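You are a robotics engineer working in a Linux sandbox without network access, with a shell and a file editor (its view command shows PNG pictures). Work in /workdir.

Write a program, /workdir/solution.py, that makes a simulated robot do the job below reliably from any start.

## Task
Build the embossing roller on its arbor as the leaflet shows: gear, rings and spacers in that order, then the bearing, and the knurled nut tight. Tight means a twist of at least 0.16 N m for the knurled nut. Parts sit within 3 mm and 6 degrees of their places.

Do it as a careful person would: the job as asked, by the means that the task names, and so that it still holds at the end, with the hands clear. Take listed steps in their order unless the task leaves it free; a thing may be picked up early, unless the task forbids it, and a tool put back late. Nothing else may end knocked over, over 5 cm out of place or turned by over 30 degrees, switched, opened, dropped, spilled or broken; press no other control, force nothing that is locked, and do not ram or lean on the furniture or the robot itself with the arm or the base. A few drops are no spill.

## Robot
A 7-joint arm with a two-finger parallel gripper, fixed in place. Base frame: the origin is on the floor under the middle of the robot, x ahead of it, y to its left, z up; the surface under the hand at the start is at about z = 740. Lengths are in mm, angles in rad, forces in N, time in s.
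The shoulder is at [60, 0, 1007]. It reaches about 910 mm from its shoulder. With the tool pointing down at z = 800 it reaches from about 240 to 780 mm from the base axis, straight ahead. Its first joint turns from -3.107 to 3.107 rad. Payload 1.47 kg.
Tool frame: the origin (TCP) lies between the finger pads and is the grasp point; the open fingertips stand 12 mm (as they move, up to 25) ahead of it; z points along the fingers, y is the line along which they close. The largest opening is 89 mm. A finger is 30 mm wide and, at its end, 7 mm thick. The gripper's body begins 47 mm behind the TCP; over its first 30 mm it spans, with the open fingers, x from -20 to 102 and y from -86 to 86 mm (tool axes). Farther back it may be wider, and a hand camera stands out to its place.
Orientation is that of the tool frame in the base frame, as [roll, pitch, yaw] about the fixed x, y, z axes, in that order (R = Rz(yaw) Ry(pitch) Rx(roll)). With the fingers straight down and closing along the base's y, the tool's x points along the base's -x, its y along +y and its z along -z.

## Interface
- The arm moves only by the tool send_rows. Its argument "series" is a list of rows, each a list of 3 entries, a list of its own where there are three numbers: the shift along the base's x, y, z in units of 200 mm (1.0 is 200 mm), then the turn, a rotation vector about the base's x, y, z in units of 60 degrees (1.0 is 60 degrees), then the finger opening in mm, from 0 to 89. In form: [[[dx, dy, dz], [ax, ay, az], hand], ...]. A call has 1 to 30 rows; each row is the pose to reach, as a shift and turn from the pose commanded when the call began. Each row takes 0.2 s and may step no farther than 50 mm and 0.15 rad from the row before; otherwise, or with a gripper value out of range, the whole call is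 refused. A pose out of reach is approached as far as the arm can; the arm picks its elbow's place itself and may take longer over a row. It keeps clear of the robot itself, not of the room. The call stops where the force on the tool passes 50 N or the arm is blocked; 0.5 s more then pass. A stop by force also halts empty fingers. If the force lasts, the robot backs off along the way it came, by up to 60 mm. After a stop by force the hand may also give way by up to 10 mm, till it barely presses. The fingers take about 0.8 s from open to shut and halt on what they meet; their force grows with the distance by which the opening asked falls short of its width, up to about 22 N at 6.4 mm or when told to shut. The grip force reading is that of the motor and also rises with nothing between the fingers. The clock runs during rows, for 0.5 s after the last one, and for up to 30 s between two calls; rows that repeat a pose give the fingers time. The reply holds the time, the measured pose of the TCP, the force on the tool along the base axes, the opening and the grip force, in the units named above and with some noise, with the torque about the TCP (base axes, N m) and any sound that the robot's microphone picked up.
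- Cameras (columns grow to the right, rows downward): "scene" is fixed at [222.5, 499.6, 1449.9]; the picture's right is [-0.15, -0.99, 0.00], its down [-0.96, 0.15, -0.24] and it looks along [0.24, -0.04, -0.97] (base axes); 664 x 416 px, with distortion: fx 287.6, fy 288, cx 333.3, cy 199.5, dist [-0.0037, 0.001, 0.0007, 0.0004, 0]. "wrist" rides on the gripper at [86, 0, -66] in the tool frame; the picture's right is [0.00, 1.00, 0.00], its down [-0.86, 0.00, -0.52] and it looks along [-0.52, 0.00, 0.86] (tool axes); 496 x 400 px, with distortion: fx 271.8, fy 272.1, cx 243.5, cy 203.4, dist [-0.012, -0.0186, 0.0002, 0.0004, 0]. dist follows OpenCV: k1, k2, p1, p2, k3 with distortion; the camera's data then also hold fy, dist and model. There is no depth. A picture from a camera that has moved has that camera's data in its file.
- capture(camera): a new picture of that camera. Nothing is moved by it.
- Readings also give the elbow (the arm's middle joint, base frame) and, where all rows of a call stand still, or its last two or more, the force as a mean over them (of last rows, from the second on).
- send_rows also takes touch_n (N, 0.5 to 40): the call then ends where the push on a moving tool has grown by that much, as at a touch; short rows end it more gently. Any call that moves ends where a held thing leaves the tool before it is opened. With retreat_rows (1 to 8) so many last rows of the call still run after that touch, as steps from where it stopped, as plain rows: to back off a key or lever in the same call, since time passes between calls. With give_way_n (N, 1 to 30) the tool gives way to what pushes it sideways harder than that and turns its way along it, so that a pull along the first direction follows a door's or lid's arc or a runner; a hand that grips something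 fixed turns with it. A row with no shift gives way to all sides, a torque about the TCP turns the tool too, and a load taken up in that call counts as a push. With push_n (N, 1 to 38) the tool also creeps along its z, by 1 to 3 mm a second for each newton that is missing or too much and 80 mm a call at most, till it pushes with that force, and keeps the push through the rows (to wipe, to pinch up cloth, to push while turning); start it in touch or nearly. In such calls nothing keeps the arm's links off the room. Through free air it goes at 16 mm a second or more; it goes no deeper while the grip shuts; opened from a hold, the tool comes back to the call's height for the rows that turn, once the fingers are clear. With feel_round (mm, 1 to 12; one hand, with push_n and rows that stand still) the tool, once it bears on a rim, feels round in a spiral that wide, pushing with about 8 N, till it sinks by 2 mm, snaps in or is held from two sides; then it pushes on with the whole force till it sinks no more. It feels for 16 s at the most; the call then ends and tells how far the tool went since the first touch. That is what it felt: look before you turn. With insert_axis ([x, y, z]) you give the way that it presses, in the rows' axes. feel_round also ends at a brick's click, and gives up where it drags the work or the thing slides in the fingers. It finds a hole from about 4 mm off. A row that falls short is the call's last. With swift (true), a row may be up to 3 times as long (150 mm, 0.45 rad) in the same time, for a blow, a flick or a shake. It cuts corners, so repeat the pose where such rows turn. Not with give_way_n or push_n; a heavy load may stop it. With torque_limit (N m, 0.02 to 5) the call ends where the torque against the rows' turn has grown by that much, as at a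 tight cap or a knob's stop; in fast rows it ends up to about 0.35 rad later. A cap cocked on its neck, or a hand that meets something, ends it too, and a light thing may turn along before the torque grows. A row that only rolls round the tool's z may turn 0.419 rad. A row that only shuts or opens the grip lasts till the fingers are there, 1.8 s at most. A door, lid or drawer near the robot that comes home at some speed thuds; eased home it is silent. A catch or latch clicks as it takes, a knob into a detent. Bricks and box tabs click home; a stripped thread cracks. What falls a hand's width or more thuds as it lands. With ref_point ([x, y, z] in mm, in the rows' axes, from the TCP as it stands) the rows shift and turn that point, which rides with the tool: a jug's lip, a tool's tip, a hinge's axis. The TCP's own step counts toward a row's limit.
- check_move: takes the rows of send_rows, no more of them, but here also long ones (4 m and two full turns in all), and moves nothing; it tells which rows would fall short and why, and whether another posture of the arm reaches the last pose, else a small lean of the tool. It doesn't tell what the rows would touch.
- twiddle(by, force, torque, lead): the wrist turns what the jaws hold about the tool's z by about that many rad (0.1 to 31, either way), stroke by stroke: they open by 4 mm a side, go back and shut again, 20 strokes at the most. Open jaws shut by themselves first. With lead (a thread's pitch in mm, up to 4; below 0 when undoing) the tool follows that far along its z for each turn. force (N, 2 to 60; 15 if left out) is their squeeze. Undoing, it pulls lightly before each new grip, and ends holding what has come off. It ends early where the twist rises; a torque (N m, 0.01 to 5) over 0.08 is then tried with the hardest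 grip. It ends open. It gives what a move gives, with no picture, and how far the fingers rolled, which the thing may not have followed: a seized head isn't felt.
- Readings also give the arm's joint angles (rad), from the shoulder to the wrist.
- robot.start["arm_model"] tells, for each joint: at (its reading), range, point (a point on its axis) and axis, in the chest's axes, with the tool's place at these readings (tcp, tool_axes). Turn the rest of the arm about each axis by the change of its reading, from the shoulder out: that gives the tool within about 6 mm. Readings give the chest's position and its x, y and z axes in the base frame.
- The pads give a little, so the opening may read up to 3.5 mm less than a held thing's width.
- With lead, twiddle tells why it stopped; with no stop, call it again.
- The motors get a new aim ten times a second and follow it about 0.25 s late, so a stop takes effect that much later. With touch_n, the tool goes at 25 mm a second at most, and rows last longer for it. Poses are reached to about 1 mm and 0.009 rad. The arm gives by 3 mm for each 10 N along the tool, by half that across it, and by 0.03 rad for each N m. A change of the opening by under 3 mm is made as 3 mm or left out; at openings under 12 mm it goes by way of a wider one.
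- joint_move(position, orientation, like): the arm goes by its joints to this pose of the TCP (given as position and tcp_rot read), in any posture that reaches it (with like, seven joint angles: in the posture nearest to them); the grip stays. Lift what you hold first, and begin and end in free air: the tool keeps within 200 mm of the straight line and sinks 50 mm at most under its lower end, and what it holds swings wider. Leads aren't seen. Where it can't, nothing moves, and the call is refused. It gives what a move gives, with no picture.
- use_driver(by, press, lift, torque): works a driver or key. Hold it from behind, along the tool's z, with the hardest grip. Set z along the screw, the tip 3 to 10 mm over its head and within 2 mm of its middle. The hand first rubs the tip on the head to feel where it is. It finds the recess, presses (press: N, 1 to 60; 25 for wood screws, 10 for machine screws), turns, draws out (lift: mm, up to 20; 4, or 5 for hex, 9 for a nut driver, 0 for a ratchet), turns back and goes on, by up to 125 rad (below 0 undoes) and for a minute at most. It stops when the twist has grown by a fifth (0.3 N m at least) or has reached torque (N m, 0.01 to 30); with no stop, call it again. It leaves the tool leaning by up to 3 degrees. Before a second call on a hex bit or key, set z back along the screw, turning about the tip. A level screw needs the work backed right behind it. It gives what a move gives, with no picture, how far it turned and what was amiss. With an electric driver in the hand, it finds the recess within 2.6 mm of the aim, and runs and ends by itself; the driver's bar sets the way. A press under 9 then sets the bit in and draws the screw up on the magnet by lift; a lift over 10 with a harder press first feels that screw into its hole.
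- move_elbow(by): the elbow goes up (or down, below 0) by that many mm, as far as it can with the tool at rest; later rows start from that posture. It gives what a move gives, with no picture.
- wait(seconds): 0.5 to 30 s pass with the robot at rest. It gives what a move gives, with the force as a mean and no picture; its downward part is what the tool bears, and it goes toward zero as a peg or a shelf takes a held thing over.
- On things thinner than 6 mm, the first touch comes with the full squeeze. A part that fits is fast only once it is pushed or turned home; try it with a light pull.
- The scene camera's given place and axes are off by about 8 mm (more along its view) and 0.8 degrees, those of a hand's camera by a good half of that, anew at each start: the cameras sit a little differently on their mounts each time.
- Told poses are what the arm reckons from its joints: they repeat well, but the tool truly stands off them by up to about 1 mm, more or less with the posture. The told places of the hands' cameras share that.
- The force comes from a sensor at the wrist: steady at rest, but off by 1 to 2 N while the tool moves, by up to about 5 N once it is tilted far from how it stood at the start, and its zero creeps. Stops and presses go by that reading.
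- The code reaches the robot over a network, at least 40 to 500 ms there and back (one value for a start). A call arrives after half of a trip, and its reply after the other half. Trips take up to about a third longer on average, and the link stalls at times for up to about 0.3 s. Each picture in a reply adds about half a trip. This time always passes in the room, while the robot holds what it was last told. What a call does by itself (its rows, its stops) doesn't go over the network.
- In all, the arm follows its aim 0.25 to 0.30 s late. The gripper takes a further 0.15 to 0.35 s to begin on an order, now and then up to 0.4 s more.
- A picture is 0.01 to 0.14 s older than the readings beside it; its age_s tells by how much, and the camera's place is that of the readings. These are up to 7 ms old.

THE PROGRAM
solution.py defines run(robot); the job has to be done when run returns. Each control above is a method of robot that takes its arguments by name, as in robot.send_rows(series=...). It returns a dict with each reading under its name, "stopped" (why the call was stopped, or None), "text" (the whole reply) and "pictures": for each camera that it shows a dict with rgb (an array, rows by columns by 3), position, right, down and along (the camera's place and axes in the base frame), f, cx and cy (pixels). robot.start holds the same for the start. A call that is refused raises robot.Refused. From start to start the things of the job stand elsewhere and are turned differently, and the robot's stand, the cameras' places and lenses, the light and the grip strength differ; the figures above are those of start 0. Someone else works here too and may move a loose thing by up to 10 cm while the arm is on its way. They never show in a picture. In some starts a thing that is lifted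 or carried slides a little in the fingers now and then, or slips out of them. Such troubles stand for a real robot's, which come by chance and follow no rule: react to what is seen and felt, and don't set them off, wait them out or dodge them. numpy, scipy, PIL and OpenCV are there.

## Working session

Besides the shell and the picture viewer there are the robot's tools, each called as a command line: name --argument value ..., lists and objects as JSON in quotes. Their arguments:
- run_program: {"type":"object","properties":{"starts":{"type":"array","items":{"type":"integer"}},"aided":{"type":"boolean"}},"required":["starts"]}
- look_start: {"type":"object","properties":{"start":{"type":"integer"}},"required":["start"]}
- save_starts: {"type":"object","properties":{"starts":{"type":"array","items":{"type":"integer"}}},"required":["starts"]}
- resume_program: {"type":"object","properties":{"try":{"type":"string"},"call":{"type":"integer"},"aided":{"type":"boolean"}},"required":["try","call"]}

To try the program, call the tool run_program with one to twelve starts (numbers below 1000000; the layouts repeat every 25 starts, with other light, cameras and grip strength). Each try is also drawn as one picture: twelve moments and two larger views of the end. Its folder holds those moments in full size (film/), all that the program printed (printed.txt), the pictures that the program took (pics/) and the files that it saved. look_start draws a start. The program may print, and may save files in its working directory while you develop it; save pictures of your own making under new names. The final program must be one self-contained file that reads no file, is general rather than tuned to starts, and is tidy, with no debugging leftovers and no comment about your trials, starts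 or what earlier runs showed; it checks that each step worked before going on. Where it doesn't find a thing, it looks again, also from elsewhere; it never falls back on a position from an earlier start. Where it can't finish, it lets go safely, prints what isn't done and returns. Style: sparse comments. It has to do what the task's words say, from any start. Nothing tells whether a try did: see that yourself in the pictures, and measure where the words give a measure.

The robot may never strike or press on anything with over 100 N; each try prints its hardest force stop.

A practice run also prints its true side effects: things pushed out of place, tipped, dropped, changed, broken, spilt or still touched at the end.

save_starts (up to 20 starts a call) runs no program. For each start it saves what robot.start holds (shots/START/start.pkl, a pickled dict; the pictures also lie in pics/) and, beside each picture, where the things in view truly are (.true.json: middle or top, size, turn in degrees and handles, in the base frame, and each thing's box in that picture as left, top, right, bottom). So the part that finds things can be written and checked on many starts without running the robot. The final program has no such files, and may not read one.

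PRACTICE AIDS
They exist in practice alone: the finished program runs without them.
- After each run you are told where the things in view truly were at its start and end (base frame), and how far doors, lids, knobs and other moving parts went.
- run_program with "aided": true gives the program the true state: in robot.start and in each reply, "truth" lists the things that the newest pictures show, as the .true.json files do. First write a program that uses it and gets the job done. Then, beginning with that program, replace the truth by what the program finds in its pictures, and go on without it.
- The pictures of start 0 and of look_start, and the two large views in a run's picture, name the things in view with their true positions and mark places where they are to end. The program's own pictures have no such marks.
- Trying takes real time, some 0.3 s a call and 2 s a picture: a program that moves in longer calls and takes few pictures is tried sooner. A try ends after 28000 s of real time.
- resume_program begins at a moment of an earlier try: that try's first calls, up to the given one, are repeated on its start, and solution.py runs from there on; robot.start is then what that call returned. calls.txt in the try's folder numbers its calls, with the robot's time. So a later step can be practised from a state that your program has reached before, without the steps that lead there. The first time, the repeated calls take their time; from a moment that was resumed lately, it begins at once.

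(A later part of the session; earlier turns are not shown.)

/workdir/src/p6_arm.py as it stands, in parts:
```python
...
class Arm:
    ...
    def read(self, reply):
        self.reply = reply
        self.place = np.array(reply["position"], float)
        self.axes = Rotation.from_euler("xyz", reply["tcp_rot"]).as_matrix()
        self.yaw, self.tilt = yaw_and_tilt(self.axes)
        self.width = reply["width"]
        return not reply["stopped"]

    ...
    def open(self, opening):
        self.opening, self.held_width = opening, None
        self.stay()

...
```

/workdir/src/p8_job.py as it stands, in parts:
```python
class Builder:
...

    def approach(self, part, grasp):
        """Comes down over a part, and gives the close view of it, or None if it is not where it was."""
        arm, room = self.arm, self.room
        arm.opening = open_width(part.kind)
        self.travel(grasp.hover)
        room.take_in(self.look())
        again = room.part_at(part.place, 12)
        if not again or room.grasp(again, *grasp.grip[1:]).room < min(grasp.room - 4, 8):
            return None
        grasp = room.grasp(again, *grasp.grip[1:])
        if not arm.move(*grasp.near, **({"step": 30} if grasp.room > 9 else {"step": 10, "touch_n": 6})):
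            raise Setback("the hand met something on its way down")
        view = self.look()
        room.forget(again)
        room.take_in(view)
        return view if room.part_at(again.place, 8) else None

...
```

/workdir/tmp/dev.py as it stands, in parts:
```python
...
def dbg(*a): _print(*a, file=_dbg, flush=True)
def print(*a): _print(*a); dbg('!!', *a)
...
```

run_program --starts '[1,3,7,15,17,18,21,23,24,6,9,11]'

```text
start 1: the program ran to its end; ended at 1545 s after 1157 calls; force stops 0; side effects: none; picture: runs/010_start1/film.png
truly, at the start (base frame, mm): drive gear middle [654.0, 283.0, 746.0], turned -116.0 degrees; brass dot ring middle [332.0, 615.0, 747.0], turned -133.0 degrees; black spacer middle [292.0, 280.0, 744.0], turned -178.0 degrees; steel quilting ring middle [533.0, 91.0, 747.0], turned -94.0 degrees; red spacer middle [567.0, 517.0, 744.0], turned 145.0 degrees; blued wave ring middle [573.0, 627.0, 747.0], turned -123.0 degrees; red spacer middle [418.0, 70.0, 744.0], turned -45.0 degrees; steel quilting ring middle [363.0, 252.0, 747.0], turned -4.0 degrees; black spacer middle [456.0, 490.0, 744.0], turned -36.0 degrees; brass dot ring middle [275.0, 439.0, 747.0], turned 148.0 degrees; ball bearing middle [328.0, 184.0, 745.0], turned -128.0 degrees; knurled nut middle [528.0, 443.0, 747.0], turned -58.0 degrees
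truly, at the end (base frame, mm): drive gear middle [460.0, 350.0, 786.0], turned -90.0 degrees; brass dot ring middle [460.0, 350.0, 891.0], turned -151.0 degrees; steel quilting ring middle [460.0, 350.0, 868.0], turned -90.0 degrees; blued wave ring middle [460.0, 350.0, 845.0], turned -151.0 degrees; steel quilting ring middle [460.0, 350.0, 822.0], turned 30.0 degrees; brass dot ring middle [460.0, 350.0, 799.0], turned 150.0 degrees; ball bearing middle [334.0, 183.0, 745.0], turned -132.0 degrees; knurled nut middle [528.0, 443.0, 747.0], turned -58.0 degrees
ball bearing: it could not be picked up
ball bearing: it could not be picked up
ball bearing: it could not be picked up
ball bearing: it could not be picked up
ball bearing: it could not be picked up
ball bearing: it could not be picked up
ball bearing: it could not be picked up
ball bearing: it could not be picked up
Stopped, as it did not get onto its seat. Not fitted: ball bearing, knurled nut.

start 3: the program ran to its end; ended at 665 s after 332 calls; force stops 0; side effects: none; picture: runs/010_start3/film.png
truly, at the start (base frame, mm): drive gear middle [657.0, 95.0, 746.0], turned 110.0 degrees; brass dot ring middle [323.0, 123.0, 747.0], turned 19.0 degrees; black spacer middle [413.0, 320.0, 744.0], turned -114.0 degrees; steel quilting ring middle [526.0, 0.0, 747.0], turned -110.0 degrees; red spacer middle [538.0, 552.0, 744.0], turned -151.0 degrees; blued wave ring middle [442.0, 641.0, 747.0], turned 1.0 degrees; red spacer middle [411.0, -87.0, 744.0], turned 14.0 degrees; steel quilting ring middle [633.0, 198.0, 747.0], turned -61.0 degrees; black spacer middle [539.0, 425.0, 744.0], turned -89.0 degrees; brass dot ring middle [638.0, 286.0, 747.0], turned -75.0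 degrees; ball bearing middle [279.0, 247.0, 745.0], turned 91.0 degrees; knurled nut middle [414.0, 43.0, 747.0], turned -135.0 degrees
truly, at the end (base frame, mm): drive gear middle [460.0, 200.0, 786.0], turned 150.0 degrees; brass dot ring middle [460.0, 200.0, 799.0], turned 31.0 degrees; black spacer middle [460.0, 200.0, 810.0], turned -151.0 degrees; steel quilting ring middle [460.0, 200.0, 868.0], turned -90.0 degrees; red spacer middle [460.0, 200.0, 856.0], turned -150.0 degrees; blued wave ring middle [460.0, 200.0, 845.0], turned -30.0 degrees; red spacer middle [460.0, 200.0, 833.0], turned 30.0 degrees; steel quilting ring middle [460.0, 200.0, 822.0], turned -90.0 degrees; black spacer middle [460.0, 200.0, 879.0], turned -91.0 degrees; brass dot ring middle [460.0, 200.0, 891.0], turned 152.0 degrees; ball bearing middle [460.0, 201.0, 903.0], turned 70.0 degrees; knurled nut middle [460.0, 200.0, 916.0], turned -113.0 degrees
The roller is built and its nut is tight.

start 7: the program ran to its end; ended at 962 s after 515 calls; force stops 0; side effects: none; picture: runs/010_start7/film.png
truly, at the start (base frame, mm): drive gear middle [368.0, -385.0, 746.0], turned -139.0 degrees; brass dot ring middle [371.0, -589.0, 747.0], turned -153.0 degrees; black spacer middle [286.0, -605.0, 744.0], turned -93.0 degrees; steel quilting ring middle [224.0, -324.0, 747.0], turned -121.0 degrees; red spacer middle [522.0, -497.0, 744.0], turned 150.0 degrees; blued wave ring middle [568.0, -593.0, 747.0], turned -122.0 degrees; red spacer middle [174.0, -469.0, 744.0], turned -44.0 degrees; steel quilting ring middle [341.0, -270.0, 747.0], turned -123.0 degrees; black spacer middle [496.0, -419.0, 744.0], turned 42.0 degrees; brass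 dot ring middle [268.0, -461.0, 747.0], turned 93.0 degrees; ball bearing middle [475.0, -285.0, 745.0], turned -54.0 degrees; knurled nut middle [568.0, -404.0, 747.0], turned 52.0 degrees
truly, at the end (base frame, mm): drive gear middle [400.0, -460.0, 786.0], turned -120.0 degrees; brass dot ring middle [371.0, -589.0, 747.0], turned -153.0 degrees; black spacer middle [286.0, -605.0, 744.0], turned -93.0 degrees; steel quilting ring middle [400.0, -460.0, 822.0], turned -120.0 degrees; blued wave ring middle [400.0, -460.0, 845.0], turned 180.0 degrees; red spacer middle [317.0, -464.0, 744.0], turned -11.0 degrees; steel quilting ring middle [341.0, -270.0, 747.0], turned -124.0 degrees; brass dot ring middle [400.0, -460.0, 799.0], turned 120.0 degrees; ball bearing middle [475.0, -285.0, 745.0], turned -54.0 degrees; knurled nut middle [568.0, -404.0, 747.0], turned 52.0 degrees
steel quilting ring: it slipped out of the fingers
red spacer: it has slid in the fingers
red spacer: it slipped out of the fingers
red spacer: it could not be picked up
red spacer: it could not be picked up
red spacer: it could not be picked up
red spacer: it could not be picked up
red spacer: it could not be picked up
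red spacer: it could not be picked up
Stopped, as it did not get onto its seat. Not fitted: red spacer, steel quilting ring, black spacer, brass dot ring, ball bearing, knurled nut.

start 15: the program ran to its end; ended at 590 s after 287 calls; force stops 0; side effects: none; picture: runs/010_start15/film.png
truly, at the start (base frame, mm): drive gear middle [669.0, 259.0, 746.0], turned -166.0 degrees; brass dot ring middle [601.0, 551.0, 747.0], turned -149.0 degrees; black spacer middle [363.0, 319.0, 744.0], turned 75.0 degrees; steel quilting ring middle [523.0, -11.0, 747.0], turned 65.0 degrees; red spacer middle [391.0, 210.0, 744.0], turned -25.0 degrees; blued wave ring middle [559.0, 242.0, 747.0], turned 170.0 degrees; red spacer middle [423.0, 75.0, 744.0], turned 146.0 degrees; steel quilting ring middle [608.0, 410.0, 747.0], turned -127.0 degrees; black spacer middle [394.0, 566.0, 744.0], turned -47.0 degrees; brass dot ring middle [475.0, 203.0, 747.0], turned 76.0 degrees; ball bearing middle [467.0, 548.0, 745.0], turned 118.0 degrees; knurled nut middle [384.0, 428.0, 747.0], turned 112.0 degrees
truly, at the end (base frame, mm): drive gear middle [510.0, 350.0, 786.0], turned -150.0 degrees; brass dot ring middle [510.0, 350.0, 891.0], turned 150.0 degrees; steel quilting ring middle [510.0, 350.0, 868.0], turned 90.0 degrees; blued wave ring middle [510.0, 350.0, 845.0], turned 150.0 degrees; steel quilting ring middle [510.0, 350.0, 822.0], turned 90.0 degrees; black spacer middle [510.0, 351.0, 879.0], turned -90.0 degrees; brass dot ring middle [510.0, 351.0, 799.0], turned 90.0 degrees; ball bearing middle [510.0, 351.0, 903.0], turned 102.0 degrees; knurled nut middle [510.0, 350.0, 916.0], turned 97.0 degrees; leaflet middle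 [773.0, 570.0, 873.0], turned -89.0 degrees
The roller is built and its nut is tight.

start 17: the program ran to its end; ended at 221 s after 122 calls; force stops 0; side effects: none; picture: runs/010_start17/film.png
truly, at the start (base frame, mm): drive gear middle [575.0, 320.0, 746.0], turned 42.0 degrees; brass dot ring middle [543.0, 701.0, 747.0], turned -80.0 degrees; black spacer middle [455.0, 577.0, 744.0], turned -50.0 degrees; steel quilting ring middle [469.0, 50.0, 747.0], turned 131.0 degrees; red spacer middle [296.0, 430.0, 744.0], turned -172.0 degrees; blued wave ring middle [349.0, 644.0, 747.0], turned 139.0 degrees; red spacer middle [487.0, 320.0, 744.0], turned -45.0 degrees; steel quilting ring middle [553.0, 445.0, 747.0], turned -108.0 degrees; black spacer middle [353.0, 770.0, 744.0], turned 72.0 degrees; brass dot ring middle [434.0, 187.0, 747.0], turned -59.0 degrees; ball bearing middle [322.0, 324.0, 745.0], turned 170.0 degrees; knurled nut middle [368.0, 419.0, 747.0], turned 96.0 degrees
truly, at the end (base frame, mm): drive gear middle [460.0, 450.0, 786.0], turned 90.0 degrees; brass dot ring middle [543.0, 701.0, 747.0], turned -80.0 degrees; black spacer middle [455.0, 577.0, 744.0], turned -50.0 degrees; steel quilting ring middle [469.0, 50.0, 747.0], turned 131.0 degrees; red spacer middle [296.0, 430.0, 744.0], turned -172.0 degrees; blued wave ring middle [349.0, 644.0, 747.0], turned 139.0 degrees; red spacer middle [487.0, 320.0, 744.0], turned -45.0 degrees; steel quilting ring middle [553.0, 445.0, 747.0], turned -108.0 degrees; black spacer middle [353.0, 770.0, 744.0], turned 72.0 degrees; brass dot ring middle [435.0, 186.0, 747.0], turned -57.0 degrees; ball bearing middle [322.0, 324.0, 745.0], turned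 170.0 degrees; knurled nut middle [368.0, 419.0, 747.0], turned 96.0 degrees; leaflet middle [781.0, 612.0, 873.0], turned -98.0 degrees
brass dot ring: it has slid in the fingers
brass dot ring: the hand met something on its way down
brass dot ring: a finger came down on something
brass dot ring: the hand met something on its way down
brass dot ring: the hand met something on its way down
brass dot ring: the hand met something on its way down
brass dot ring: a finger came down on something
brass dot ring: a finger came down on something
Stopped, as it did not get onto its seat. Not fitted: brass dot ring, black spacer, steel quilting ring, red spacer, blued wave ring, red spacer, steel quilting ring, black spacer, brass dot ring, ball bearing, knurled nut.

start 18: the program ran to its end; ended at 1582 s after 978 calls; force stops 0; side effects: none; picture: runs/010_start18/film.png
truly, at the start (base frame, mm): drive gear middle [404.0, 147.0, 746.0], turned -162.0 degrees; brass dot ring middle [430.0, 275.0, 747.0], turned -59.0 degrees; black spacer middle [544.0, -18.0, 744.0], turned 29.0 degrees; steel quilting ring middle [642.0, -82.0, 747.0], turned -98.0 degrees; red spacer middle [525.0, 75.0, 744.0], turned -71.0 degrees; blued wave ring middle [328.0, 346.0, 747.0], turned -104.0 degrees; red spacer middle [318.0, -32.0, 744.0], turned 53.0 degrees; steel quilting ring middle [595.0, 431.0, 747.0], turned -86.0 degrees; black spacer middle [601.0, 240.0, 744.0], turned -172.0 degrees; brass dot ring middle [581.0, 154.0, 747.0], turned 83.0 degrees; ball bearing middle [346.0, 547.0, 745.0], turned 55.0 degrees; knurled nut middle [472.0, 378.0, 747.0], turned -51.0 degrees
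truly, at the end (base frame, mm): drive gear middle [510.0, 250.0, 786.0], turned -150.0 degrees; brass dot ring middle [510.0, 250.0, 799.0], turned -29.0 degrees; black spacer middle [544.0, -18.0, 744.0], turned 29.0 degrees; steel quilting ring middle [642.0, -82.0, 747.0], turned -98.0 degrees; blued wave ring middle [510.0, 250.0, 845.0], turned -150.0 degrees; red spacer middle [386.0, -14.0, 744.0], turned 66.0 degrees; steel quilting ring middle [510.0, 251.0, 822.0], turned -90.0 degrees; brass dot ring middle [581.0, 154.0, 747.0], turned 83.0 degrees; ball bearing middle [346.0, 547.0, 745.0], turned 55.0 degrees; knurled nut middle [472.0, 378.0, 747.0], turned -51.0 degrees
red spacer: the fingers did not close on it
red spacer: it slipped out of the fingers
red spacer: it could not be picked up
red spacer: it could not be picked up
red spacer: it could not be picked up
red spacer: it could not be picked up
red spacer: it could not be picked up
red spacer: it could not be picked up
red spacer: it could not be picked up
Stopped, as it did not get onto its seat. Not fitted: red spacer, steel quilting ring, black spacer, brass dot ring, ball bearing, knurled nut.

start 21: the program ran to its end; ended at 1323 s after 928 calls; force stops 0; side effects: none; picture: runs/010_start21/film.png
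truly, at the start (base frame, mm): drive gear middle [293.0, 148.0, 746.0], turned -87.0 degrees; brass dot ring middle [422.0, 553.0, 747.0], turned -179.0 degrees; black spacer middle [613.0, -100.0, 744.0], turned -158.0 degrees; steel quilting ring middle [452.0, 79.0, 747.0], turned 111.0 degrees; red spacer middle [350.0, 306.0, 744.0], turned 131.0 degrees; blued wave ring middle [538.0, 676.0, 747.0], turned 70.0 degrees; red spacer middle [524.0, 168.0, 744.0], turned 119.0 degrees; steel quilting ring middle [558.0, 469.0, 747.0], turned 145.0 degrees; black spacer middle [285.0, 410.0, 744.0], turned 83.0 degrees; brass dot ring middle [619.0, 69.0, 747.0], turned -88.0 degrees; ball bearing middle [568.0, 319.0, 745.0], turned -4.0 degrees; knurled nut middle [393.0, 172.0, 747.0], turned 22.0 degrees
truly, at the end (base frame, mm): drive gear middle [269.0, 235.0, 746.0], turned -64.0 degrees; brass dot ring middle [422.0, 553.0, 747.0], turned -179.0 degrees; steel quilting ring middle [452.0, 79.0, 747.0], turned 111.0 degrees; red spacer middle [350.0, 306.0, 744.0], turned 131.0 degrees; blued wave ring middle [538.0, 676.0, 747.0], turned 70.0 degrees; red spacer middle [524.0, 168.0, 744.0], turned 119.0 degrees; steel quilting ring middle [558.0, 469.0, 747.0], turned 145.0 degrees; black spacer middle [285.0, 410.0, 744.0], turned 83.0 degrees; brass dot ring middle [619.0, 69.0, 747.0], turned -88.0 degrees; ball bearing middle [568.0, 319.0, 745.0], turned -4.0 degrees; knurled nut middle [393.0, 172.0, 747.0], turned 22.0 degrees
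drive gear: it could not be picked up
drive gear: it could not be picked up
drive gear: it could not be picked up
drive gear: it could not be picked up
drive gear: it could not be picked up
drive gear: it could not be picked up
drive gear: it could not be picked up
drive gear: it could not be picked up
Stopped, as it did not get onto its seat. Not fitted: drive gear, brass dot ring, black spacer, steel quilting ring, red spacer, blued wave ring, red spacer, steel quilting ring, black spacer, brass dot ring, ball bearing, knurled nut.

start 23: the program ran to its end; ended at 780 s after 346 calls; force stops 0; side effects: none; picture: runs/010_start23/film.png
truly, at the start (base frame, mm): drive gear middle [437.0, 442.0, 746.0], turned -13.0 degrees; brass dot ring middle [578.0, 456.0, 747.0], turned 163.0 degrees; black spacer middle [482.0, 227.0, 744.0], turned -170.0 degrees; steel quilting ring middle [624.0, 197.0, 747.0], turned -101.0 degrees; red spacer middle [589.0, 543.0, 744.0], turned -13.0 degrees; blued wave ring middle [686.0, 598.0, 747.0], turned -10.0 degrees; red spacer middle [690.0, 291.0, 744.0], turned 22.0 degrees; steel quilting ring middle [524.0, 681.0, 747.0], turned 23.0 degrees; black spacer middle [676.0, 506.0, 744.0], turned 39.0 degrees; brass dot ring middle [582.0, 61.0, 747.0], turned 168.0 degrees; ball bearing middle [463.0, 295.0, 745.0], turned -59.0 degrees; knurled nut middle [423.0, 78.0, 747.0], turned -128.0 degrees
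truly, at the end (base frame, mm): drive gear middle [560.0, 300.0, 786.0], turned -30.0 degrees; brass dot ring middle [560.0, 300.0, 799.0], turned 150.0 degrees; black spacer middle [560.0, 300.0, 810.0], turned -150.0 degrees; steel quilting ring middle [560.0, 300.0, 822.0], turned -90.0 degrees; red spacer middle [560.0, 300.0, 856.0], turned -30.0 degrees; blued wave ring middle [560.0, 300.0, 845.0], turned -30.0 degrees; red spacer middle [560.0, 300.0, 833.0], turned -30.0 degrees; steel quilting ring middle [560.0, 300.0, 868.0], turned -32.0 degrees; black spacer middle [560.0, 300.0, 879.0], turned 31.0 degrees; brass dot ring middle [560.0, 300.0, 891.0], turned -152.0 degrees; ball bearing middle [560.0, 300.0, 903.0], turned -71.0 degrees; knurled nut middle [560.0, 300.0, 916.0], turned -107.0 degrees; leaflet middle [854.0, 497.0, 873.0], turned -87.0 degrees
The roller is built and its nut is tight.

start 24: the program ran to its end; ended at 1085 s after 778 calls; force stops 0; side effects: none; picture: runs/010_start24/film.png
truly, at the start (base frame, mm): drive gear middle [158.0, -267.0, 746.0], turned 57.0 degrees; brass dot ring middle [632.0, -374.0, 747.0], turned 112.0 degrees; black spacer middle [354.0, -219.0, 744.0], turned -94.0 degrees; steel quilting ring middle [367.0, -557.0, 747.0], turned -3.0 degrees; red spacer middle [394.0, -299.0, 744.0], turned -132.0 degrees; blued wave ring middle [644.0, -494.0, 747.0], turned -12.0 degrees; red spacer middle [200.0, -589.0, 744.0], turned 49.0 degrees; steel quilting ring middle [488.0, -516.0, 747.0], turned 179.0 degrees; black spacer middle [798.0, -406.0, 744.0], turned 74.0 degrees; brass dot ring middle [110.0, -399.0, 747.0], turned 157.0 degrees; ball bearing middle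 [608.0, -260.0, 745.0], turned -108.0 degrees; knurled nut middle [220.0, -481.0, 747.0], turned 162.0 degrees
truly, at the end (base frame, mm): drive gear middle [218.0, -290.0, 746.0], turned 72.0 degrees; brass dot ring middle [632.0, -374.0, 747.0], turned 112.0 degrees; black spacer middle [354.0, -219.0, 744.0], turned -94.0 degrees; steel quilting ring middle [367.0, -557.0, 747.0], turned -3.0 degrees; red spacer middle [394.0, -299.0, 744.0], turned -132.0 degrees; red spacer middle [200.0, -589.0, 744.0], turned 49.0 degrees; steel quilting ring middle [488.0, -516.0, 747.0], turned 179.0 degrees; brass dot ring middle [110.0, -399.0, 747.0], turned 157.0 degrees; ball bearing middle [608.0, -260.0, 745.0], turned -108.0 degrees; knurled nut middle [220.0, -481.0, 747.0], turned 162.0 degrees
drive gear: it could not be picked up
drive gear: it could not be picked up
drive gear: it could not be picked up
drive gear: it could not be picked up
drive gear: it slipped out of the fingers
drive gear: it could not be picked up
drive gear: it slipped out of the fingers
drive gear: it slipped out of the fingers
Stopped, as it did not get onto its seat. Not fitted: drive gear, brass dot ring, black spacer, steel quilting ring, red spacer, blued wave ring, red spacer, steel quilting ring, black spacer, brass dot ring, ball bearing, knurled nut.

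start 6: the program ran to its end; ended at 568 s after 528 calls; force stops 0; side effects: none; picture: runs/010_start6/film.png
truly, at the start (base frame, mm): drive gear middle [737.0, 2.0, 746.0], turned 37.0 degrees; brass dot ring middle [560.0, 372.0, 747.0], turned -147.0 degrees; black spacer middle [561.0, 65.0, 744.0], turned -75.0 degrees; steel quilting ring middle [532.0, -134.0, 747.0], turned -13.0 degrees; red spacer middle [436.0, 501.0, 744.0], turned 147.0 degrees; blued wave ring middle [580.0, 182.0, 747.0], turned 136.0 degrees; red spacer middle [658.0, 94.0, 744.0], turned -139.0 degrees; steel quilting ring middle [454.0, 131.0, 747.0], turned -81.0 degrees; black spacer middle [362.0, 321.0, 744.0], turned -78.0 degrees; brass dot ring middle [319.0, 22.0, 747.0], turned -60.0 degrees; ball bearing middle [568.0, 526.0, 745.0], turned 26.0 degrees; knurled nut middle [342.0, 106.0, 747.0], turned 0.0 degrees
truly, at the end (base frame, mm): drive gear middle [510.0, 250.0, 786.0], turned 90.0 degrees; brass dot ring middle [510.0, 250.0, 799.0], turned -150.0 degrees; black spacer middle [561.0, 65.0, 744.0], turned -75.0 degrees; steel quilting ring middle [510.0, 250.0, 822.0], turned 30.0 degrees; red spacer middle [436.0, 501.0, 744.0], turned 147.0 degrees; blued wave ring middle [580.0, 182.0, 747.0], turned 136.0 degrees; red spacer middle [510.0, 250.0, 833.0], turned -90.0 degrees; steel quilting ring middle [457.0, 127.0, 747.0], turned -87.0 degrees; brass dot ring middle [319.0, 22.0, 747.0], turned -60.0 degrees; ball bearing middle [568.0, 526.0, 745.0], turned 26.0 degrees; knurled nut middle [342.0, 106.0, 747.0], turned 0.0 degrees; leaflet middle [796.0, 412.0, 873.0], turned -101.0 degrees
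steel quilting ring: it slipped out of the fingers
blued wave ring: it could not be picked up
blued wave ring: it could not be picked up
blued wave ring: it could not be picked up
blued wave ring: it could not be picked up
blued wave ring: it could not be picked up
blued wave ring: it could not be picked up
blued wave ring: it could not be picked up
blued wave ring: it could not be picked up
Stopped, as it did not get onto its seat. Not fitted: blued wave ring, red spacer, steel quilting ring, black spacer, brass dot ring, ball bearing, knurled nut.

start 9: the program ran to its end; ended at 568 s after 287 calls; force stops 0; side effects: none; picture: runs/010_start9/film.png
truly, at the start (base frame, mm): drive gear middle [435.0, 36.0, 746.0], turned -137.0 degrees; brass dot ring middle [319.0, 386.0, 747.0], turned 162.0 degrees; black spacer middle [509.0, -150.0, 744.0], turned -117.0 degrees; steel quilting ring middle [612.0, 214.0, 747.0], turned 59.0 degrees; red spacer middle [512.0, 384.0, 744.0], turned -9.0 degrees; blued wave ring middle [414.0, 583.0, 747.0], turned 109.0 degrees; red spacer middle [612.0, 107.0, 744.0], turned 8.0 degrees; steel quilting ring middle [622.0, 350.0, 747.0], turned -86.0 degrees; black spacer middle [401.0, 389.0, 744.0], turned 125.0 degrees; brass dot ring middle [610.0, -12.0, 747.0], turned 162.0 degrees; ball bearing middle [437.0, 138.0, 745.0], turned 50.0 degrees; knurled nut middle [427.0, -59.0, 747.0], turned -73.0 degrees
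truly, at the end (base frame, mm): drive gear middle [510.0, 250.0, 786.0], turned -90.0 degrees; brass dot ring middle [510.0, 250.0, 799.0], turned 152.0 degrees; black spacer middle [510.0, 250.0, 879.0], turned -90.0 degrees; steel quilting ring middle [510.0, 250.0, 822.0], turned 89.0 degrees; red spacer middle [510.0, 250.0, 833.0], turned -30.0 degrees; blued wave ring middle [510.0, 250.0, 845.0], turned 90.0 degrees; red spacer middle [510.0, 250.0, 856.0], turned 29.0 degrees; steel quilting ring middle [510.0, 250.0, 868.0], turned 151.0 degrees; black spacer middle [510.0, 250.0, 810.0], turned 91.0 degrees; brass dot ring middle [510.0, 250.0, 891.0], turned -151.0 degrees; ball bearing middle [510.0, 250.0, 903.0], turned 59.0 degrees; knurled nut middle [510.0, 250.0, 916.0], turned -32.0 degrees; leaflet middle [799.0, 467.0, 873.0], turned -98.0 degrees
The roller is built and its nut is tight.

start 11: the program ran to its end; ended at 557 s after 284 calls; force stops 0; side effects: none; picture: runs/010_start11/film.png
truly, at the start (base frame, mm): drive gear middle [561.0, 376.0, 746.0], turned -26.0 degrees; brass dot ring middle [469.0, 410.0, 747.0], turned 172.0 degrees; black spacer middle [405.0, 173.0, 744.0], turned 95.0 degrees; steel quilting ring middle [490.0, -192.0, 747.0], turned -176.0 degrees; red spacer middle [387.0, 290.0, 744.0], turned 15.0 degrees; blued wave ring middle [562.0, 521.0, 747.0], turned 85.0 degrees; red spacer middle [583.0, 109.0, 744.0], turned 43.0 degrees; steel quilting ring middle [383.0, 407.0, 747.0], turned 121.0 degrees; black spacer middle [603.0, 180.0, 744.0], turned 85.0 degrees; brass dot ring middle [673.0, 92.0, 747.0], turned 118.0 degrees; ball bearing middle [363.0, 492.0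, 745.0], turned -19.0 degrees; knurled nut middle [398.0, 29.0, 747.0], turned 18.0 degrees
truly, at the end (base frame, mm): drive gear middle [510.0, 250.0, 786.0], turned -32.0 degrees; brass dot ring middle [510.0, 250.0, 799.0], turned 151.0 degrees; steel quilting ring middle [510.0, 250.0, 868.0], turned -150.0 degrees; blued wave ring middle [510.0, 250.0, 845.0], turned 91.0 degrees; steel quilting ring middle [510.0, 250.0, 822.0], turned 89.0 degrees; brass dot ring middle [510.0, 250.0, 891.0], turned 151.0 degrees; ball bearing middle [510.0, 250.0, 903.0], turned -48.0 degrees; knurled nut middle [510.0, 250.0, 916.0], turned 48.0 degrees
The roller is built and its nut is tight.
```

```bash
cd /workdir; cat > tmp/seg.py <<'E'
import sys,re
# seg.py run pattern [occurrence] [lines] [skip]
f,pat=sys.argv[1],sys.argv[2];occ=int(sys.argv[3]) if len(sys.argv)>3 else 0;n=int(sys.argv[4]) if len(sys.argv)>4 else 40;skip=int(sys.argv[5]) if len(sys.argv)>5 else 0
L=open(f'/workdir/runs/{f}/dbg.txt').read().split('\n')
i=[k for k,l in enumerate(L) if re.search(pat,l)][occ]+skip
for l in L[i:i+n]:
    l=re.sub(r' +',' ',l).replace('np.float64','').replace('array','').replace('send_','s').replace("the force on the tool changed by as much as was asked; the commanded pose now lies on the row's line, as far along as the tool got","touch").replace("'touch_n'","t").replace('[ ','[')
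    if l.startswith('choose') or l.startswith('approach'): continue
    print(l[:230])
E
python tmp/seg.py 010_start1 'fit \(ball' 0 36; echo; python tmp/seg.py 010_start21 'fit \(drive' 0 50
```

```text
fit (ball bearing)
 -> choose (ball bearing@[327.3 183.5]/0.76 G([327. 183. 770.] sw0.00 tilt-0.2 room36)) 
 253 s 7 t361 [340.2 191.1 965.9] [0.6 -0.2] F [-0.5, -0.3, -0.2] w 45.1 q [0.26 0.06 1.31] 
 254 capture 73
 255 s 6 t364 [328.5 184.6 807.5] [0.6 -0.2] F [-0.2, 0.0, 0.3] w 45.1 q [0.29 0.02 0.81] 
 256 capture 74
 -> approach view 
close_on (ball bearing [327.97 183.68 750. ] ([327.93 183.64 769.53] 0.6 -0.2))
 257 s 2 t366 [327.4 183. 783.2] [0.6 -0.2] F [-0.5, -0.3, 0.1] w 45.1 q [0.29 -0.01 0.73] 
 258 s 3 {t: 5} t367 [328.1 184.1 769.9] [0.6 -0.2] F [-0.1, -0.4, 0.1] w 45.1 q [0.29 -0.04 0.68] 
 259 s 1 t368 [328.3 184.2 770.1] [0.6 -0.2] F [-0.1, -0.5, 0.7] w 31.6 q [0.29 -0.04 0.68] 
 -> close_on None (([3.42, 0. , 19.82]), 31.6)
 260 s 3 t370 [328.3 183.9 801.7] [0.6 -0.2] F [-0.4, -0.4, -0.6] w 31.6 q [0.29 0.01 0.79] 
set_down (ball bearing)
 261 s 1 t371 [333.9 182.6 801.4] [0.59 -0.2 ] F [-0.8, 0.0, -0.4] w 31.6 q [0.29 0. 0.79] 
 262 s 8 {t: 4} t373 [333.7 182.2 770. ] [0.58 -0.2 ] F [-0.4, -0.5, -0.3] w 31.6 q [0.28 -0.02 0.68] ["stopped in row 8: touch"]
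 263 wait 0 {'seconds': 0.5} t374 [333.8 182.3 770.2] [0.58 -0.2 ] F [-0.4, -0.5, -0.1] w 31.6 q [0.28 -0.02 0.68] 
 264 s 1 t376 [333.8 182.3 770.2] [0.58 -0.2 ] F [-0.3, -0.5, 0.3] w 50.9 q [0.28 -0.02 0.68] 
 265 s 2 t377 [333.1 181.8 807.1] [0.59 -0.2 ] F [-0.5, -0.3, 0.2] w 50.9 q [0.29 0.01 0.8 ] 
 266 s 4 t379 [347.8 191.4 966.3] [0.58 -0.21] F [-0.1, -0.6, -0.1] w 50.9 q [0.26 0.06 1.32] 
 -> choose (ball bearing@[333.3 182.2]/0.50 G([333. 182. 770.] sw0.00 tilt-0.2 room36)) 
 267 s 5 t381 [346.4 189.8 965.7] [0.59 -0.2 ] F [0.0, -0.4, 0.1] w 44.9 q [0.26 0.07 1.31] 
 268 capture 75
 269 s 6 t383 [333.3 183. 807.5] [0.6 -0.2] F [-0.4, 0.1, 0.6] w 44.9 q [0.29 0.01 0.81] 
 270 capture 76
 -> approach view 
close_on (ball bearing [333.07 182.34 750. ] ([333. 182.31 769.53] 0.59 -0.2))
 271 s 2 t385 [332.8 181.7 783.1] [0.58 -0.2 ] F [-0.6, -0.1, 0.2] w 44.9 q [0.29 -0.01 0.72] 
 272 s 3 {t: 5} t386 [332.8 182.6 769.8] [0.58 -0.2 ] F [-0.1, -0.1, 0.3] w 44.9 q [0.28 -0.04 0.68] 
 273 s 1 t387 [332.8 182.6 769.9] [0.59 -0.2 ] F [0.2, -0.2, 0.7] w 31.6 q [0.28 -0.04 0.68] 
 -> close_on None (([4.09, 0. , 19.48]), 31.6)
 274 s 3 t388 [332.6 182.7 802. ] [0.59 -0.2 ] F [-0.6, -0.4, -0.2] w 31.6 q [0.29 0.01 0.79] 

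fit (drive gear)
 -> choose (drive gear@[292.2 147.7]/0.58 G([291. 147. 768.] sw0.20 tilt-0.35 room23)) 
 23 joint 0 t41 [326.5 176.7 1059.9] [0.58 0.01] F [-0.2, 0.5, -0.2] w 88.8 q [0. -0. 1.41] 
 24 s 6 t43 [312. 166.7 966.4] [0.77 -0.35] F [-0.8, 0.0, -0.3] w 70.8 q [0.01 -0.04 1.47] 
 25 capture 9
 26 s 6 t46 [291. 146.5 804.8] [0.77 -0.36] F [-0.3, -0.2, -0.2] w 70.8 q [0.02 -0.07 0.95] 
 27 capture 10
 -> approach view 
close_on (drive gear [292.92 148.39 752. ] ([291.84 147.38 767.56] 0.77 -0.35))
 28 s 2 t47 [291.7 147.6 784. ] [0.77 -0.35] F [-0.3, 0.1, -0.3] w 70.8 q [0.01 -0.07 0.86] 
 29 s 4 {t: 5} t49 [291.8 146.9 767.5] [0.77 -0.34] F [-0.2, -0.5, -0.3] w 70.8 q [0.01 -0.07 0.8 ] 
 30 s 1 t51 [292.2 147.6 767.7] [0.77 -0.35] F [0.0, 0.0, -0.2] w 58.0 q [0.01 -0.08 0.81] 
 -> close_on None (([6.34, -0. , 14.4 ]), 58.0)
 31 s 3 t52 [291.8 147.4 799.6] [0.77 -0.35] F [0.2, 0.1, -0.3] w 58.0 q [0.02 -0.07 0.92] 
set_down (drive gear)
 32 s 4 t54 [273.4 228. 799.8] [1.02 -0.35] F [0.0, -0.1, -0.5] w 58.0 q [0.15 -0.08 0.95] 
 33 s 8 {t: 4} t56 [273.6 227.6 767.8] [1.02 -0.35] F [0.0, 0.1, 0.2] w 58.0 q [0.15 -0.11 0.84] ["stopped in row 8: touch"]
 34 wait 0 {'seconds': 0.5} t58 [273.6 227.6 767.8] [1.02 -0.35] F [-0.4, 0.0, -0.1] w 58.0 q [0.15 -0.11 0.84] 
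 35 s 1 t59 [273.4 227.3 767.8] [1.02 -0.35] F [-0.1, 0.4, -0.1] w 76.5 q [0.15 -0.11 0.84] 
 36 s 2 t60 [272.9 227.3 805.6] [1.02 -0.35] F [0.1, 0.1, -0.3] w 76.5 q [0.16 -0.08 0.96] 
 37 s 5 t62 [288.7 251.6 965.9] [1.01 -0.35] F [-0.1, -0.1, -0.4] w 76.5 q [0.17 -0.03 1.46] 
 -> choose (drive gear@[274.2 228.5]/0.50 G([274. 228. 766.] sw0.00 tilt-0.2 room32)) 
 38 s 7 t64 [284.4 239.9 966. ] [0.82 -0.2 ] F [-0.3, -0.6, 0.0] w 70.8 q [0.16 0.04 1.32] 
 39 capture 11
 40 s 6 t66 [272.9 226.9 804.6] [0.82 -0.2 ] F [-0.3, 0.1, 0.1] w 70.8 q [0.2 0.02 0.79] 
 41 capture 12
 -> approach view 
close_on (drive gear [273.83 228. 752. ] ([273.35 227.48 766.28] 0.82 -0.2))
 42 s 2 t68 [273.4 227.6 781.8] [0.82 -0.2 ] F [-0.2, 0.1, -0.2] w 70.8 q [0.2 -0. 0.71] 
 43 s 4 {t: 5} t70 [273.9 228. 766.4] [0.82 -0.2 ] F [-0.2, 0.1, -0.1] w 70.5 q [0.19 -0.01 0.66] 
 44 s 1 t72 [273.8 227.9 766.5] [0.82 -0.2 ] F [-0.2, 0.1, 0.0] w 58.0 q [0.19 -0.01 0.66] 
 -> close_on None (([3. , 0. , 14.19]), 58.0)
 45 s 3 t73 [273.9 228.1 799. ] [0.82 -0.2 ] F [-0.2, -0.1, -0.4] w 58.0 q [0.2 0.02 0.77] 
set_down (drive gear)
 46 s 1 t74 [272.5 228.3 797.9] [0.82 -0.2 ] F [-0.1, 0.0, -0.3] w 58.0 q [0.2 0.01 0.76] 
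 47 s 8 {t: 4} t77 [274.1 228.2 766.2] [0.82 -0.2 ] F [-0.1, 0.0, 0.2] w 58.0 q [0.2 -0.02 0.65] ["stopped in row 8: touch"]
 48 wait 0 {'seconds': 0.5} t78 [274.2 228.3 766.2] [0.81 -0.2 ] F [0.0, 0.1, 0.0] w 58.0 q [0.2 -0.02 0.65] 
 49 s 1 t79 [274.2 228.2 766.2] [0.81 -0.2 ] F [-0.1, 0.2, -0.1] w 76.8 q [0.2 -0.02 0.65] 
 50 s 2 t80 [273.6 228.6 804.5] [0.82 -0.2 ] F [-0.1, 0.0, -0.1] w 76.8 q [0.21 0.02 0.79] 
 51 s 5 t82 [284.5 239.4 966.2] [0.82 -0.2 ] F [0.0, 0.8, 0.2] w 76.8 q [0.19 0.06 1.32] 
 -> choose (drive gear@[274.3 228.4]/0.50 G([274. 228. 766.] sw0.00 tilt-0.2 room32)) 
 52 s 5 t84 [284.7 240.4 966.4] [0.82 -0.2 ] F [-0.1, 0.3, -0.2] w 70.8 q [0.2 0.05 1.32] 
 53 capture 13
 54 s 6 t86 [272.9 226.7 803.6] [0.82 -0.21] F [-0.4, -0.1, -0.3] w 70.8 q [0.23 0.02 0.8 ] 
```

```bash
cd /workdir; python tmp/seg.py 010_start24 '!! .*slipped' 0 22 -9; echo; python tmp/seg.py 010_start6 '!! .*slipped' 0 75 -12
```

```text
 521 capture 80
 -> approach view 
close_on (drive gear [239.48 -261.45 752. ] ([239.07 -260.87 766.28] -0.97 -0.2))
 522 s 2 t732 [239. -261.4 783. ] [-0.97 -0.19] F [-0.1, 0.1, -0.2] w 70.8 q [-0.55 0.01 0.71] 
 523 s 4 {t: 5} t733 [240.1 -260.4 765.7] [-0.97 -0.2 ] F [-0.1, 0.0, -0.4] w 70.8 q [-0.54 0.07 0.66] 
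 524 s 1 t735 [240.1 -260.5 766. ] [-0.97 -0.2 ] F [-0.2, 0.1, -0.4] w 57.5 q [-0.54 0.07 0.66] 
 -> close_on None (([3.21, 0. , 13.64]), 57.5)
 525 s 3 t737 [239.5 -260.9 798.1] [-0.97 -0.2 ] F [0.1, -0.2, -0.5] w 6.0 q [-0.55 -0.03 0.77] ['stopped in row 3: the held thing left the tool; the commanded pose is now the measured one']
 526 wait 0 {'seconds': 0.5} t738 [239.1 -260.8 798.1] [-0.97 -0.2 ] F [-0.3, -0.3, -0.6] w 0.0 q [-0.55 -0.03 0.77] 
!! drive gear: it slipped out of the fingers
put_back (drive gear)
 527 s 1 t740 [239.1 -260.8 798.1] [-0.97 -0.2 ] F [-0.3, -0.2, -0.4] w 70.8 q [-0.55 -0.03 0.77] 
 528 s 3 t741 [239. -260.5 838.3] [-0.97 -0.2 ] F [-0.4, 0.2, -0.7] w 70.8 q [-0.54 -0.11 0.92] 
 529 s 4 t742 [238.6 -260.8 965.6] [-0.97 -0.2 ] F [-0.3, 0.3, -0.6] w 70.8 q [-0.46 -0.16 1.34] 
 -> choose (steel quilting ring@[489.5 -518.8]/1.02 G([489. -519. 764.] sw2.10 tilt0 room22)) 
 530 s 19 t747 [473.9 -499.5 966.4] [1.23 -0.01] F [-0.1, 0.1, -0.5] w 68.1 q [-0.43 0.27 1.38] 
 531 capture 81
 532 s 6 t750 [489.8 -518.2 801.5] [1.22 -0. ] F [-0.2, 0.1, -1.0] w 67.6 q [-0.39 0.35 1.09] 
 533 capture 82
 -> approach view 

 87 capture 27
 88 s 6 t124 [454.2 130.8 801.6] [0.52 -0.01] F [0.3, -0.3, -0.4] w 69.1 q [0.16 -0.04 0.59] 
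 89 capture 28
 -> approach view 
close_on (steel quilting ring [454.48 130.44 754. ] ([454.49 130.43 764.11] 0.52 0))
 90 s 2 t125 [454.6 130.5 781.9] [0.51 -0. ] F [0.1, 0.1, -0.4] w 69.1 q [0.16 -0.05 0.53] 
 91 s 4 {t: 5} t127 [454.6 130.5 764.4] [0.52 0.01] F [-0.2, 0.1, -0.4] w 69.1 q [0.15 -0.08 0.46] 
 92 s 1 t129 [454.4 130.4 764.3] [0.52 0. ] F [0.2, -0.2, -0.1] w 55.7 q [0.15 -0.08 0.46] 
 -> close_on None (([0.05, -0. , 10.3 ]), 55.7)
 93 s 3 t130 [454.4 130.2 796.7] [0.52 0. ] F [-0.1, -0.1, -2.6] w 55.7 q [0.16 -0.04 0.56] 
 94 s 5 t131 [454.7 130.1 945.2] [0.52 0. ] F [0.0, -0.2, -0.3] w 2.6 q [0.17 0.03 1.02] ['stopped in row 5: the held thing left the tool; the commanded pose is now the measured one']
 95 wait 0 {'seconds': 0.5} t132 [454.5 130.1 945. ] [0.52 0. ] F [0.0, -0.2, -0.3] w 0.0 q [0.17 0.03 1.02] 
!! steel quilting ring: it slipped out of the fingers
put_back (steel quilting ring)
 96 s 1 t134 [454.5 130.1 944.9] [0.52 0. ] F [0.0, -0.3, -0.3] w 68.8 q [0.17 0.03 1.02] 
 97 s 2 t135 [454.3 130.1 966.6] [0.52 0. ] F [-0.3, 0.0, -0.7] w 68.8 q [0.16 0.03 1.08] 
 -> choose (steel quilting ring@[531.6 -134. ]/0.65 G([532. -134. 764.] sw0.00 tilt0 room100)) 
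 98 s 7 t137 [531.9 -134. 966.5] [-0.28 0. ] F [-0.3, -0.1, 0.5] w 68.8 q [-0.13 0.01 1.11] 
 99 capture 29
 100 s 6 t139 [531.6 -134.4 800.8] [-0.28 -0.01] F [0.2, 0.0, -0.5] w 69.1 q [-0.12 0.06 0.68] 
 101 capture 30
 -> approach view 
close_on (steel quilting ring [531.75 -134.42 754. ] ([531.74 -134.42 764.11] -0.28 0))
 102 s 2 t141 [532.3 -133.6 782.4] [-0.27 0. ] F [-0.1, 0.0, -0.3] w 68.8 q [-0.11 0.06 0.62] 
 103 s 4 {t: 5} t142 [531. -135. 763.8] [-0.28 0. ] F [0.0, 0.1, -0.1] w 68.8 q [-0.1 0.08 0.58] 
 104 s 1 t144 [531.2 -134.9 764. ] [-0.28 0. ] F [0.0, 0.1, -0.2] w 56.0 q [-0.1 0.08 0.58] 
 -> close_on None (([0.4, -0. , 10. ]), 56.0)
 105 s 3 t145 [531. -135.1 796.5] [-0.28 0. ] F [-0.1, 0.4, -2.6] w 56.0 q [-0.11 0.07 0.66] 
 106 s 5 t147 [532.2 -133.8 965.8] [-0.28 0. ] F [-0.1, 0.4, -2.4] w 56.0 q [-0.13 0.01 1.11] 
thread (steel quilting ring)
 107 s 10 t150 [510. 250. 966.4] [0.48 -0. ] F [0.3, 0.0, -2.3] w 56.0 q [0.27 -0.05 1.14] 
measure_hold (steel quilting ring)
before [0.4 -0. 10. ] 1.7310289091338027
 108 capture 31
loose steel quilting ring [0.59 -0.49 0.06] 0.79
 -> measure_hold None (([1.06, -0.48, 10. ]), (1.4463771490226174))
 109 s 3 t151 [509.6 249.2 954.1] [0.49 -0. ] F [0.1, 0.3, -2.7] w 56.0 q [0.27 -0.04 1.1 ] 
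 110 s 6 {t: 5} t153 [509.5 249.1 925.8] [0.49 0. ] F [-0.4, 0.1, -2.5] w 56.0 q [0.26 -0.06 1.01] 
 111 s 11 {t: 6} t156 [509.9 249.5 882.5] [0.49 -0. ] F [-0.3, 0.2, -2.1] w 56.0 q [0.26 -0.08 0.92] 
 -> thread None ('under', (858.5), 'off', ([0.29, 0. ]))
 112 s 1 t157 [509.9 249.5 882.6] [0.49 -0. ] F [-0.1, -0.2, -0.1] w 68.8 q [0.26 -0.08 0.92] 
look_at_stack (steel quilting ring)
 113 s 3 t158 [509.4 249.1 923.1] [0.49 -0. ] F [-0.2, 0.0, -0.6] w 68.8 q [0.26 -0.06 1.02] 
 114 s 2 t159 [509.7 249.8 965.6] [0.49 -0. ] F [-0.2, -0.4, 0.0] w 68.8 q [0.27 -0.05 1.13] 
 115 s 1 t160 [510.4 250.3 965.6] [0.49 -0. ] F [-0.4, -0.3, 0.0] w 68.5 q [0.27 -0.05 1.13] 
 116 capture 34
 -> look_at_stack True ((0.6063219790441405), ([-0.22, 0.69]))
fit (red spacer)
 -> choose (red spacer@[658. 94.4]/0.74 G([658. 94. 766.] sw0.00 tilt0 room35)) 
 117 s 6 t162 [657.7 94.4 966.6] [0.16 0.01] F [-0.6, 0.0, 0.0] w 56.3 q [0.1 -0.04 1.25] 
 118 capture 35
 119 s 6 t164 [657.1 93.5 803.3] [0.16 0. ] F [0.0, 0.1, -0.5] w 57.0 q [0.08 -0.06 0.87] 
 120 capture 36
 -> approach view 
close_on (red spacer [657.78 93.71 749. ] ([657.79 93.68 765.94] 0.16 0))
 121 s 2 t166 [659.1 94.3 780. ] [0.15 0. ] F [-0.2, 0.2, -0.4] w 57.0 q [0.08 -0.07 0.83] 
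 122 s 3 {t: 5} t168 [657.3 93.1 764.9] [0.15 0. ] F [0.0, 0.0, 0.0] w 56.3 q [0.08 -0.07 0.8 ] 
 123 s 1 t170 [657.3 93.1 764.9] [0.15 0. ] F [0.0, -0.1, 0.0] w 44.2 q [0.08 -0.07 0.8 ] 
 -> close_on None (([0.57, -0. , 15.9 ]), 44.2)
 124 s 3 t171 [657.1 92.8 797. ] [0.15 -0. ] F [-0.1, -0.2, -0.5] w 44.2 q [0.08 -0.07 0.86] 
 125 s 5 t173 [657. 94.2 965.2] [0.16 -0. ] F [0.2, -0.1, -0.7] w 44.2 q [0.09 -0.04 1.26] 
thread (red spacer)
 126 s 7 t175 [510.7 249.4 967.8] [1.01 0.01] F [-0.2, 0.3, -0.4] w 44.2 q [0.31 -0.04 1.13] 
measure_hold (red spacer)
before [0.57 -0. 15.9 ] -28.277904433428418
 127 capture 37
loose red spacer [0.64 0.04 -0.28] 0.73
 -> measure_hold None (([0.92, 0.15, 15.9 ]), (-28.991728280849713))
 128 s 3 t176 [509.4 250. 956.1] [1.02 -0. ] F [-0.5, 0.0, 0.1] w 44.2 q [0.31 -0.06 1.11] 
 129 s 7 {t: 5} t178 [510.1 249.9 926. ] [1.02 0. ] F [-0.3, -0.1, -0.1] w 44.2 q [0.31 -0.07 1.03] 
 130 s 11 {t: 6} t181 [509.7 249.7 882.6] [1.03 -0. ] F [0.3, 0.3, -0.7] w 44.2 q [0.3 -0.1 0.91] 
```

```bash
cd /workdir; python tmp/seg.py 010_start6 'fit \(blued' 0 22; echo; python tmp/seg.py 010_start17 '!! .*slid' 0 50 -20
```

```text
fit (blued wave ring)
 -> choose (blued wave ring@[580. 181.6]/0.88 G([580. 182. 764.] sw-0.50 tilt0 room12)) 
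 136 s 10 t188 [579.8 180.8 965.4] [-0.17 -0. ] F [-0.2, 0.3, -0.6] w 68.8 q [0.14 -0.04 1.17] 
 137 capture 41
 138 s 6 t191 [580.5 183. 803.3] [-0.16 0. ] F [-0.4, 0.0, -0.3] w 68.8 q [0.12 -0.09 0.76] 
 139 capture 42
 140 s 5 t192 [579.8 181.3 965.2] [-0.16 -0. ] F [-0.4, 0.0, -0.7] w 68.8 q [0.14 -0.04 1.17] 
 141 capture 43
 -> choose (blued wave ring@[580.4 182.7]/0.91 G([580. 183. 764.] sw-0.50 tilt0 room11)) 
 142 s 1 t194 [580.2 183. 966.3] [-0.16 -0. ] F [-0.3, 0.0, -0.7] w 68.8 q [0.14 -0.04 1.18] 
 143 capture 44
 144 s 6 t196 [580.5 182.8 802. ] [-0.16 0. ] F [-0.2, 0.2, -0.1] w 68.8 q [0.12 -0.08 0.76] 
 145 capture 45
 146 s 5 t198 [580.8 182.1 965.4] [-0.16 0. ] F [-0.2, 0.0, -0.9] w 68.8 q [0.13 -0.04 1.16] 
 147 capture 46
 -> choose (blued wave ring@[580.4 182.7]/0.91 G([580. 183. 764.] sw-0.50 tilt0 room11)) 

 -> choose (brass dot ring@[434.4 186.3]/0.66 G([434. 186. 764.] sw0.00 tilt0 room37)) 
 52 s 7 t90 [433.5 186.3 965.8] [0.47 0.01] F [0.1, -0.1, 0.0] w 70.5 q [-0.03 0. 1.08] 
 53 capture 18
 54 s 6 t93 [434.3 186.8 801.9] [0.46 -0. ] F [-0.1, -0.2, -0.1] w 70.5 q [-0.01 -0.01 0.59] 
 55 capture 19
 -> approach view 
close_on (brass dot ring [433.99 186.32 754. ] ([433.99 186.33 764.11] 0.46 0))
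 56 s 2 t95 [434.3 185.7 782.4] [0.46 -0. ] F [-0.1, 0.0, -0.2] w 70.5 q [-0.01 -0. 0.53] 
 57 s 4 {t: 5} t97 [433.7 186.6 763.7] [0.46 0. ] F [0.0, 0.0, -0.1] w 70.5 q [-0.01 0.01 0.47] 
 58 s 1 t99 [433.6 186.5 764. ] [0.46 0. ] F [0.3, -0.2, 0.1] w 55.7 q [-0.01 0.01 0.47] 
 -> close_on None (([0.24, 0. , 10. ]), 55.7)
 59 s 3 t100 [433.9 186.3 795.8] [0.46 0. ] F [-0.1, -0.3, -2.6] w 55.7 q [-0.01 0.01 0.56] 
 60 s 5 t102 [434.3 186.6 966.3] [0.46 -0. ] F [0.2, 0.1, -2.0] w 55.7 q [0.01 0. 1.09] 
thread (brass dot ring)
 61 s 7 t104 [460.2 449.9 965.4] [0.97 -0. ] F [0.1, -0.2, -2.1] w 55.7 q [0.14 -0.07 1.26] 
measure_hold (brass dot ring)
before [0.24 0. 10. ] -25.073116509533328
 62 capture 20
loose brass dot ring [-0.29 0.02 4.13] 0.75
!! brass dot ring: it has slid in the fingers
put_back (brass dot ring)
set_down (brass dot ring)
 63 s 7 t107 [433.1 185.7 966.3] [0.46 0. ] F [-0.1, 0.5, -2.1] w 55.7 q [-0.03 -0.01 1.09] 
 64 s 7 t110 [434.1 186.7 795.9] [0.46 -0. ] F [0.1, -0.3, -2.4] w 55.7 q [-0.02 0.01 0.57] 
 65 s 8 {t: 4} t112 [433.8 185.5 768.5] [0.46 -0. ] F [0.1, 0.0, -2.5] w 55.7 q [-0.01 0.01 0.49] ["stopped in row 8: touch"]
 66 wait 0 {'seconds': 0.5} t113 [434.1 185.6 768.8] [0.46 0. ] F [0.0, -0.1, -2.5] w 55.7 q [-0.01 0.01 0.49] 
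 67 s 1 t115 [434.1 185.6 768.9] [0.46 0. ] F [-0.1, 0.0, -0.1] w 75.2 q [-0.01 0.01 0.49] 
 68 s 2 t116 [433.8 186.5 801.8] [0.46 0. ] F [-0.2, -0.1, -0.4] w 75.2 q [-0.01 0. 0.58] 
 69 s 5 t118 [433.6 186.3 966. ] [0.46 0. ] F [-0.1, 0.0, -0.3] w 75.2 q [0. 0. 1.08] 
 70 s 1 t119 [433.9 186.5 966.1] [0.46 0. ] F [0.1, 0.0, 0.0] w 69.2 q [0. 0. 1.08] 
 -> choose (brass dot ring@[544.5 700.7]/0.58 G([540. 696. 768.] sw-0.10 tilt0.8 room25)) 
 71 s 15 t124 [496.3 644.7 965.8] [0.86 0.8 ] F [-0.3, 0.0, 0.0] w 69.2 q [0.05 -0.43 0.23] 
 72 capture 21
 73 s 6 t126 [539.5 693.8 813.8] [0.87 0.8 ] F [0.0, -0.1, -0.1] w 69.2 q [0.03 -0.41 0.17] ['the forearm leant on something, up to 13 N', 'stops so far: 1', 'stopped in row 6: the arm was blocked; the commanded pose is now the me
!! brass dot ring: the hand met something on its way down
put_back (brass dot ring)
 74 s 1 t128 [539.4 693.8 813.7] [0.87 0.8 ] F [0.2, -0.2, -0.1] w 69.2 q [0.02 -0.41 0.17] ['the forearm leant on something, up to 5 N', 'stops so far: 1']
 75 s 3 t129 [539.1 694.3 853.3] [0.87 0.8 ] F [0.4, -0.3, 0.3] w 69.2 q [0.05 -0.41 0.22] ['the forearm leant on something, up to 4 N', 'stops so far: 1']
 76 s 3 t131 [533.7 685.4 964. ] [0.87 0.8 ] F [0.1, -0.1, 0.0] w 69.2 q [0.12 -0.37 0.37] ['stops so far: 1']
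 -> choose (brass dot ring@[544.4 700.2]/0.82 G([540. 695. 768.] sw-0.10 tilt0.8 room24)) 
 77 s 15 t136 [495.7 644.3 967.3] [0.86 0.8 ] F [0.1, -0.1, -0.1] w 69.2 q [0.07 -0.45 0.23] ['stops so far: 1']
 78 capture 22
 79 s 6 t139 [540.2 696.7 811.2] [0.87 0.81] F [0.2, -0.2, 0.1] w 69.2 q [0.03 -0.43 0.18] ['the forearm leant on something, up to 9 N', 'stops so far: 1']
 80 capture 23
 -> approach view 
```

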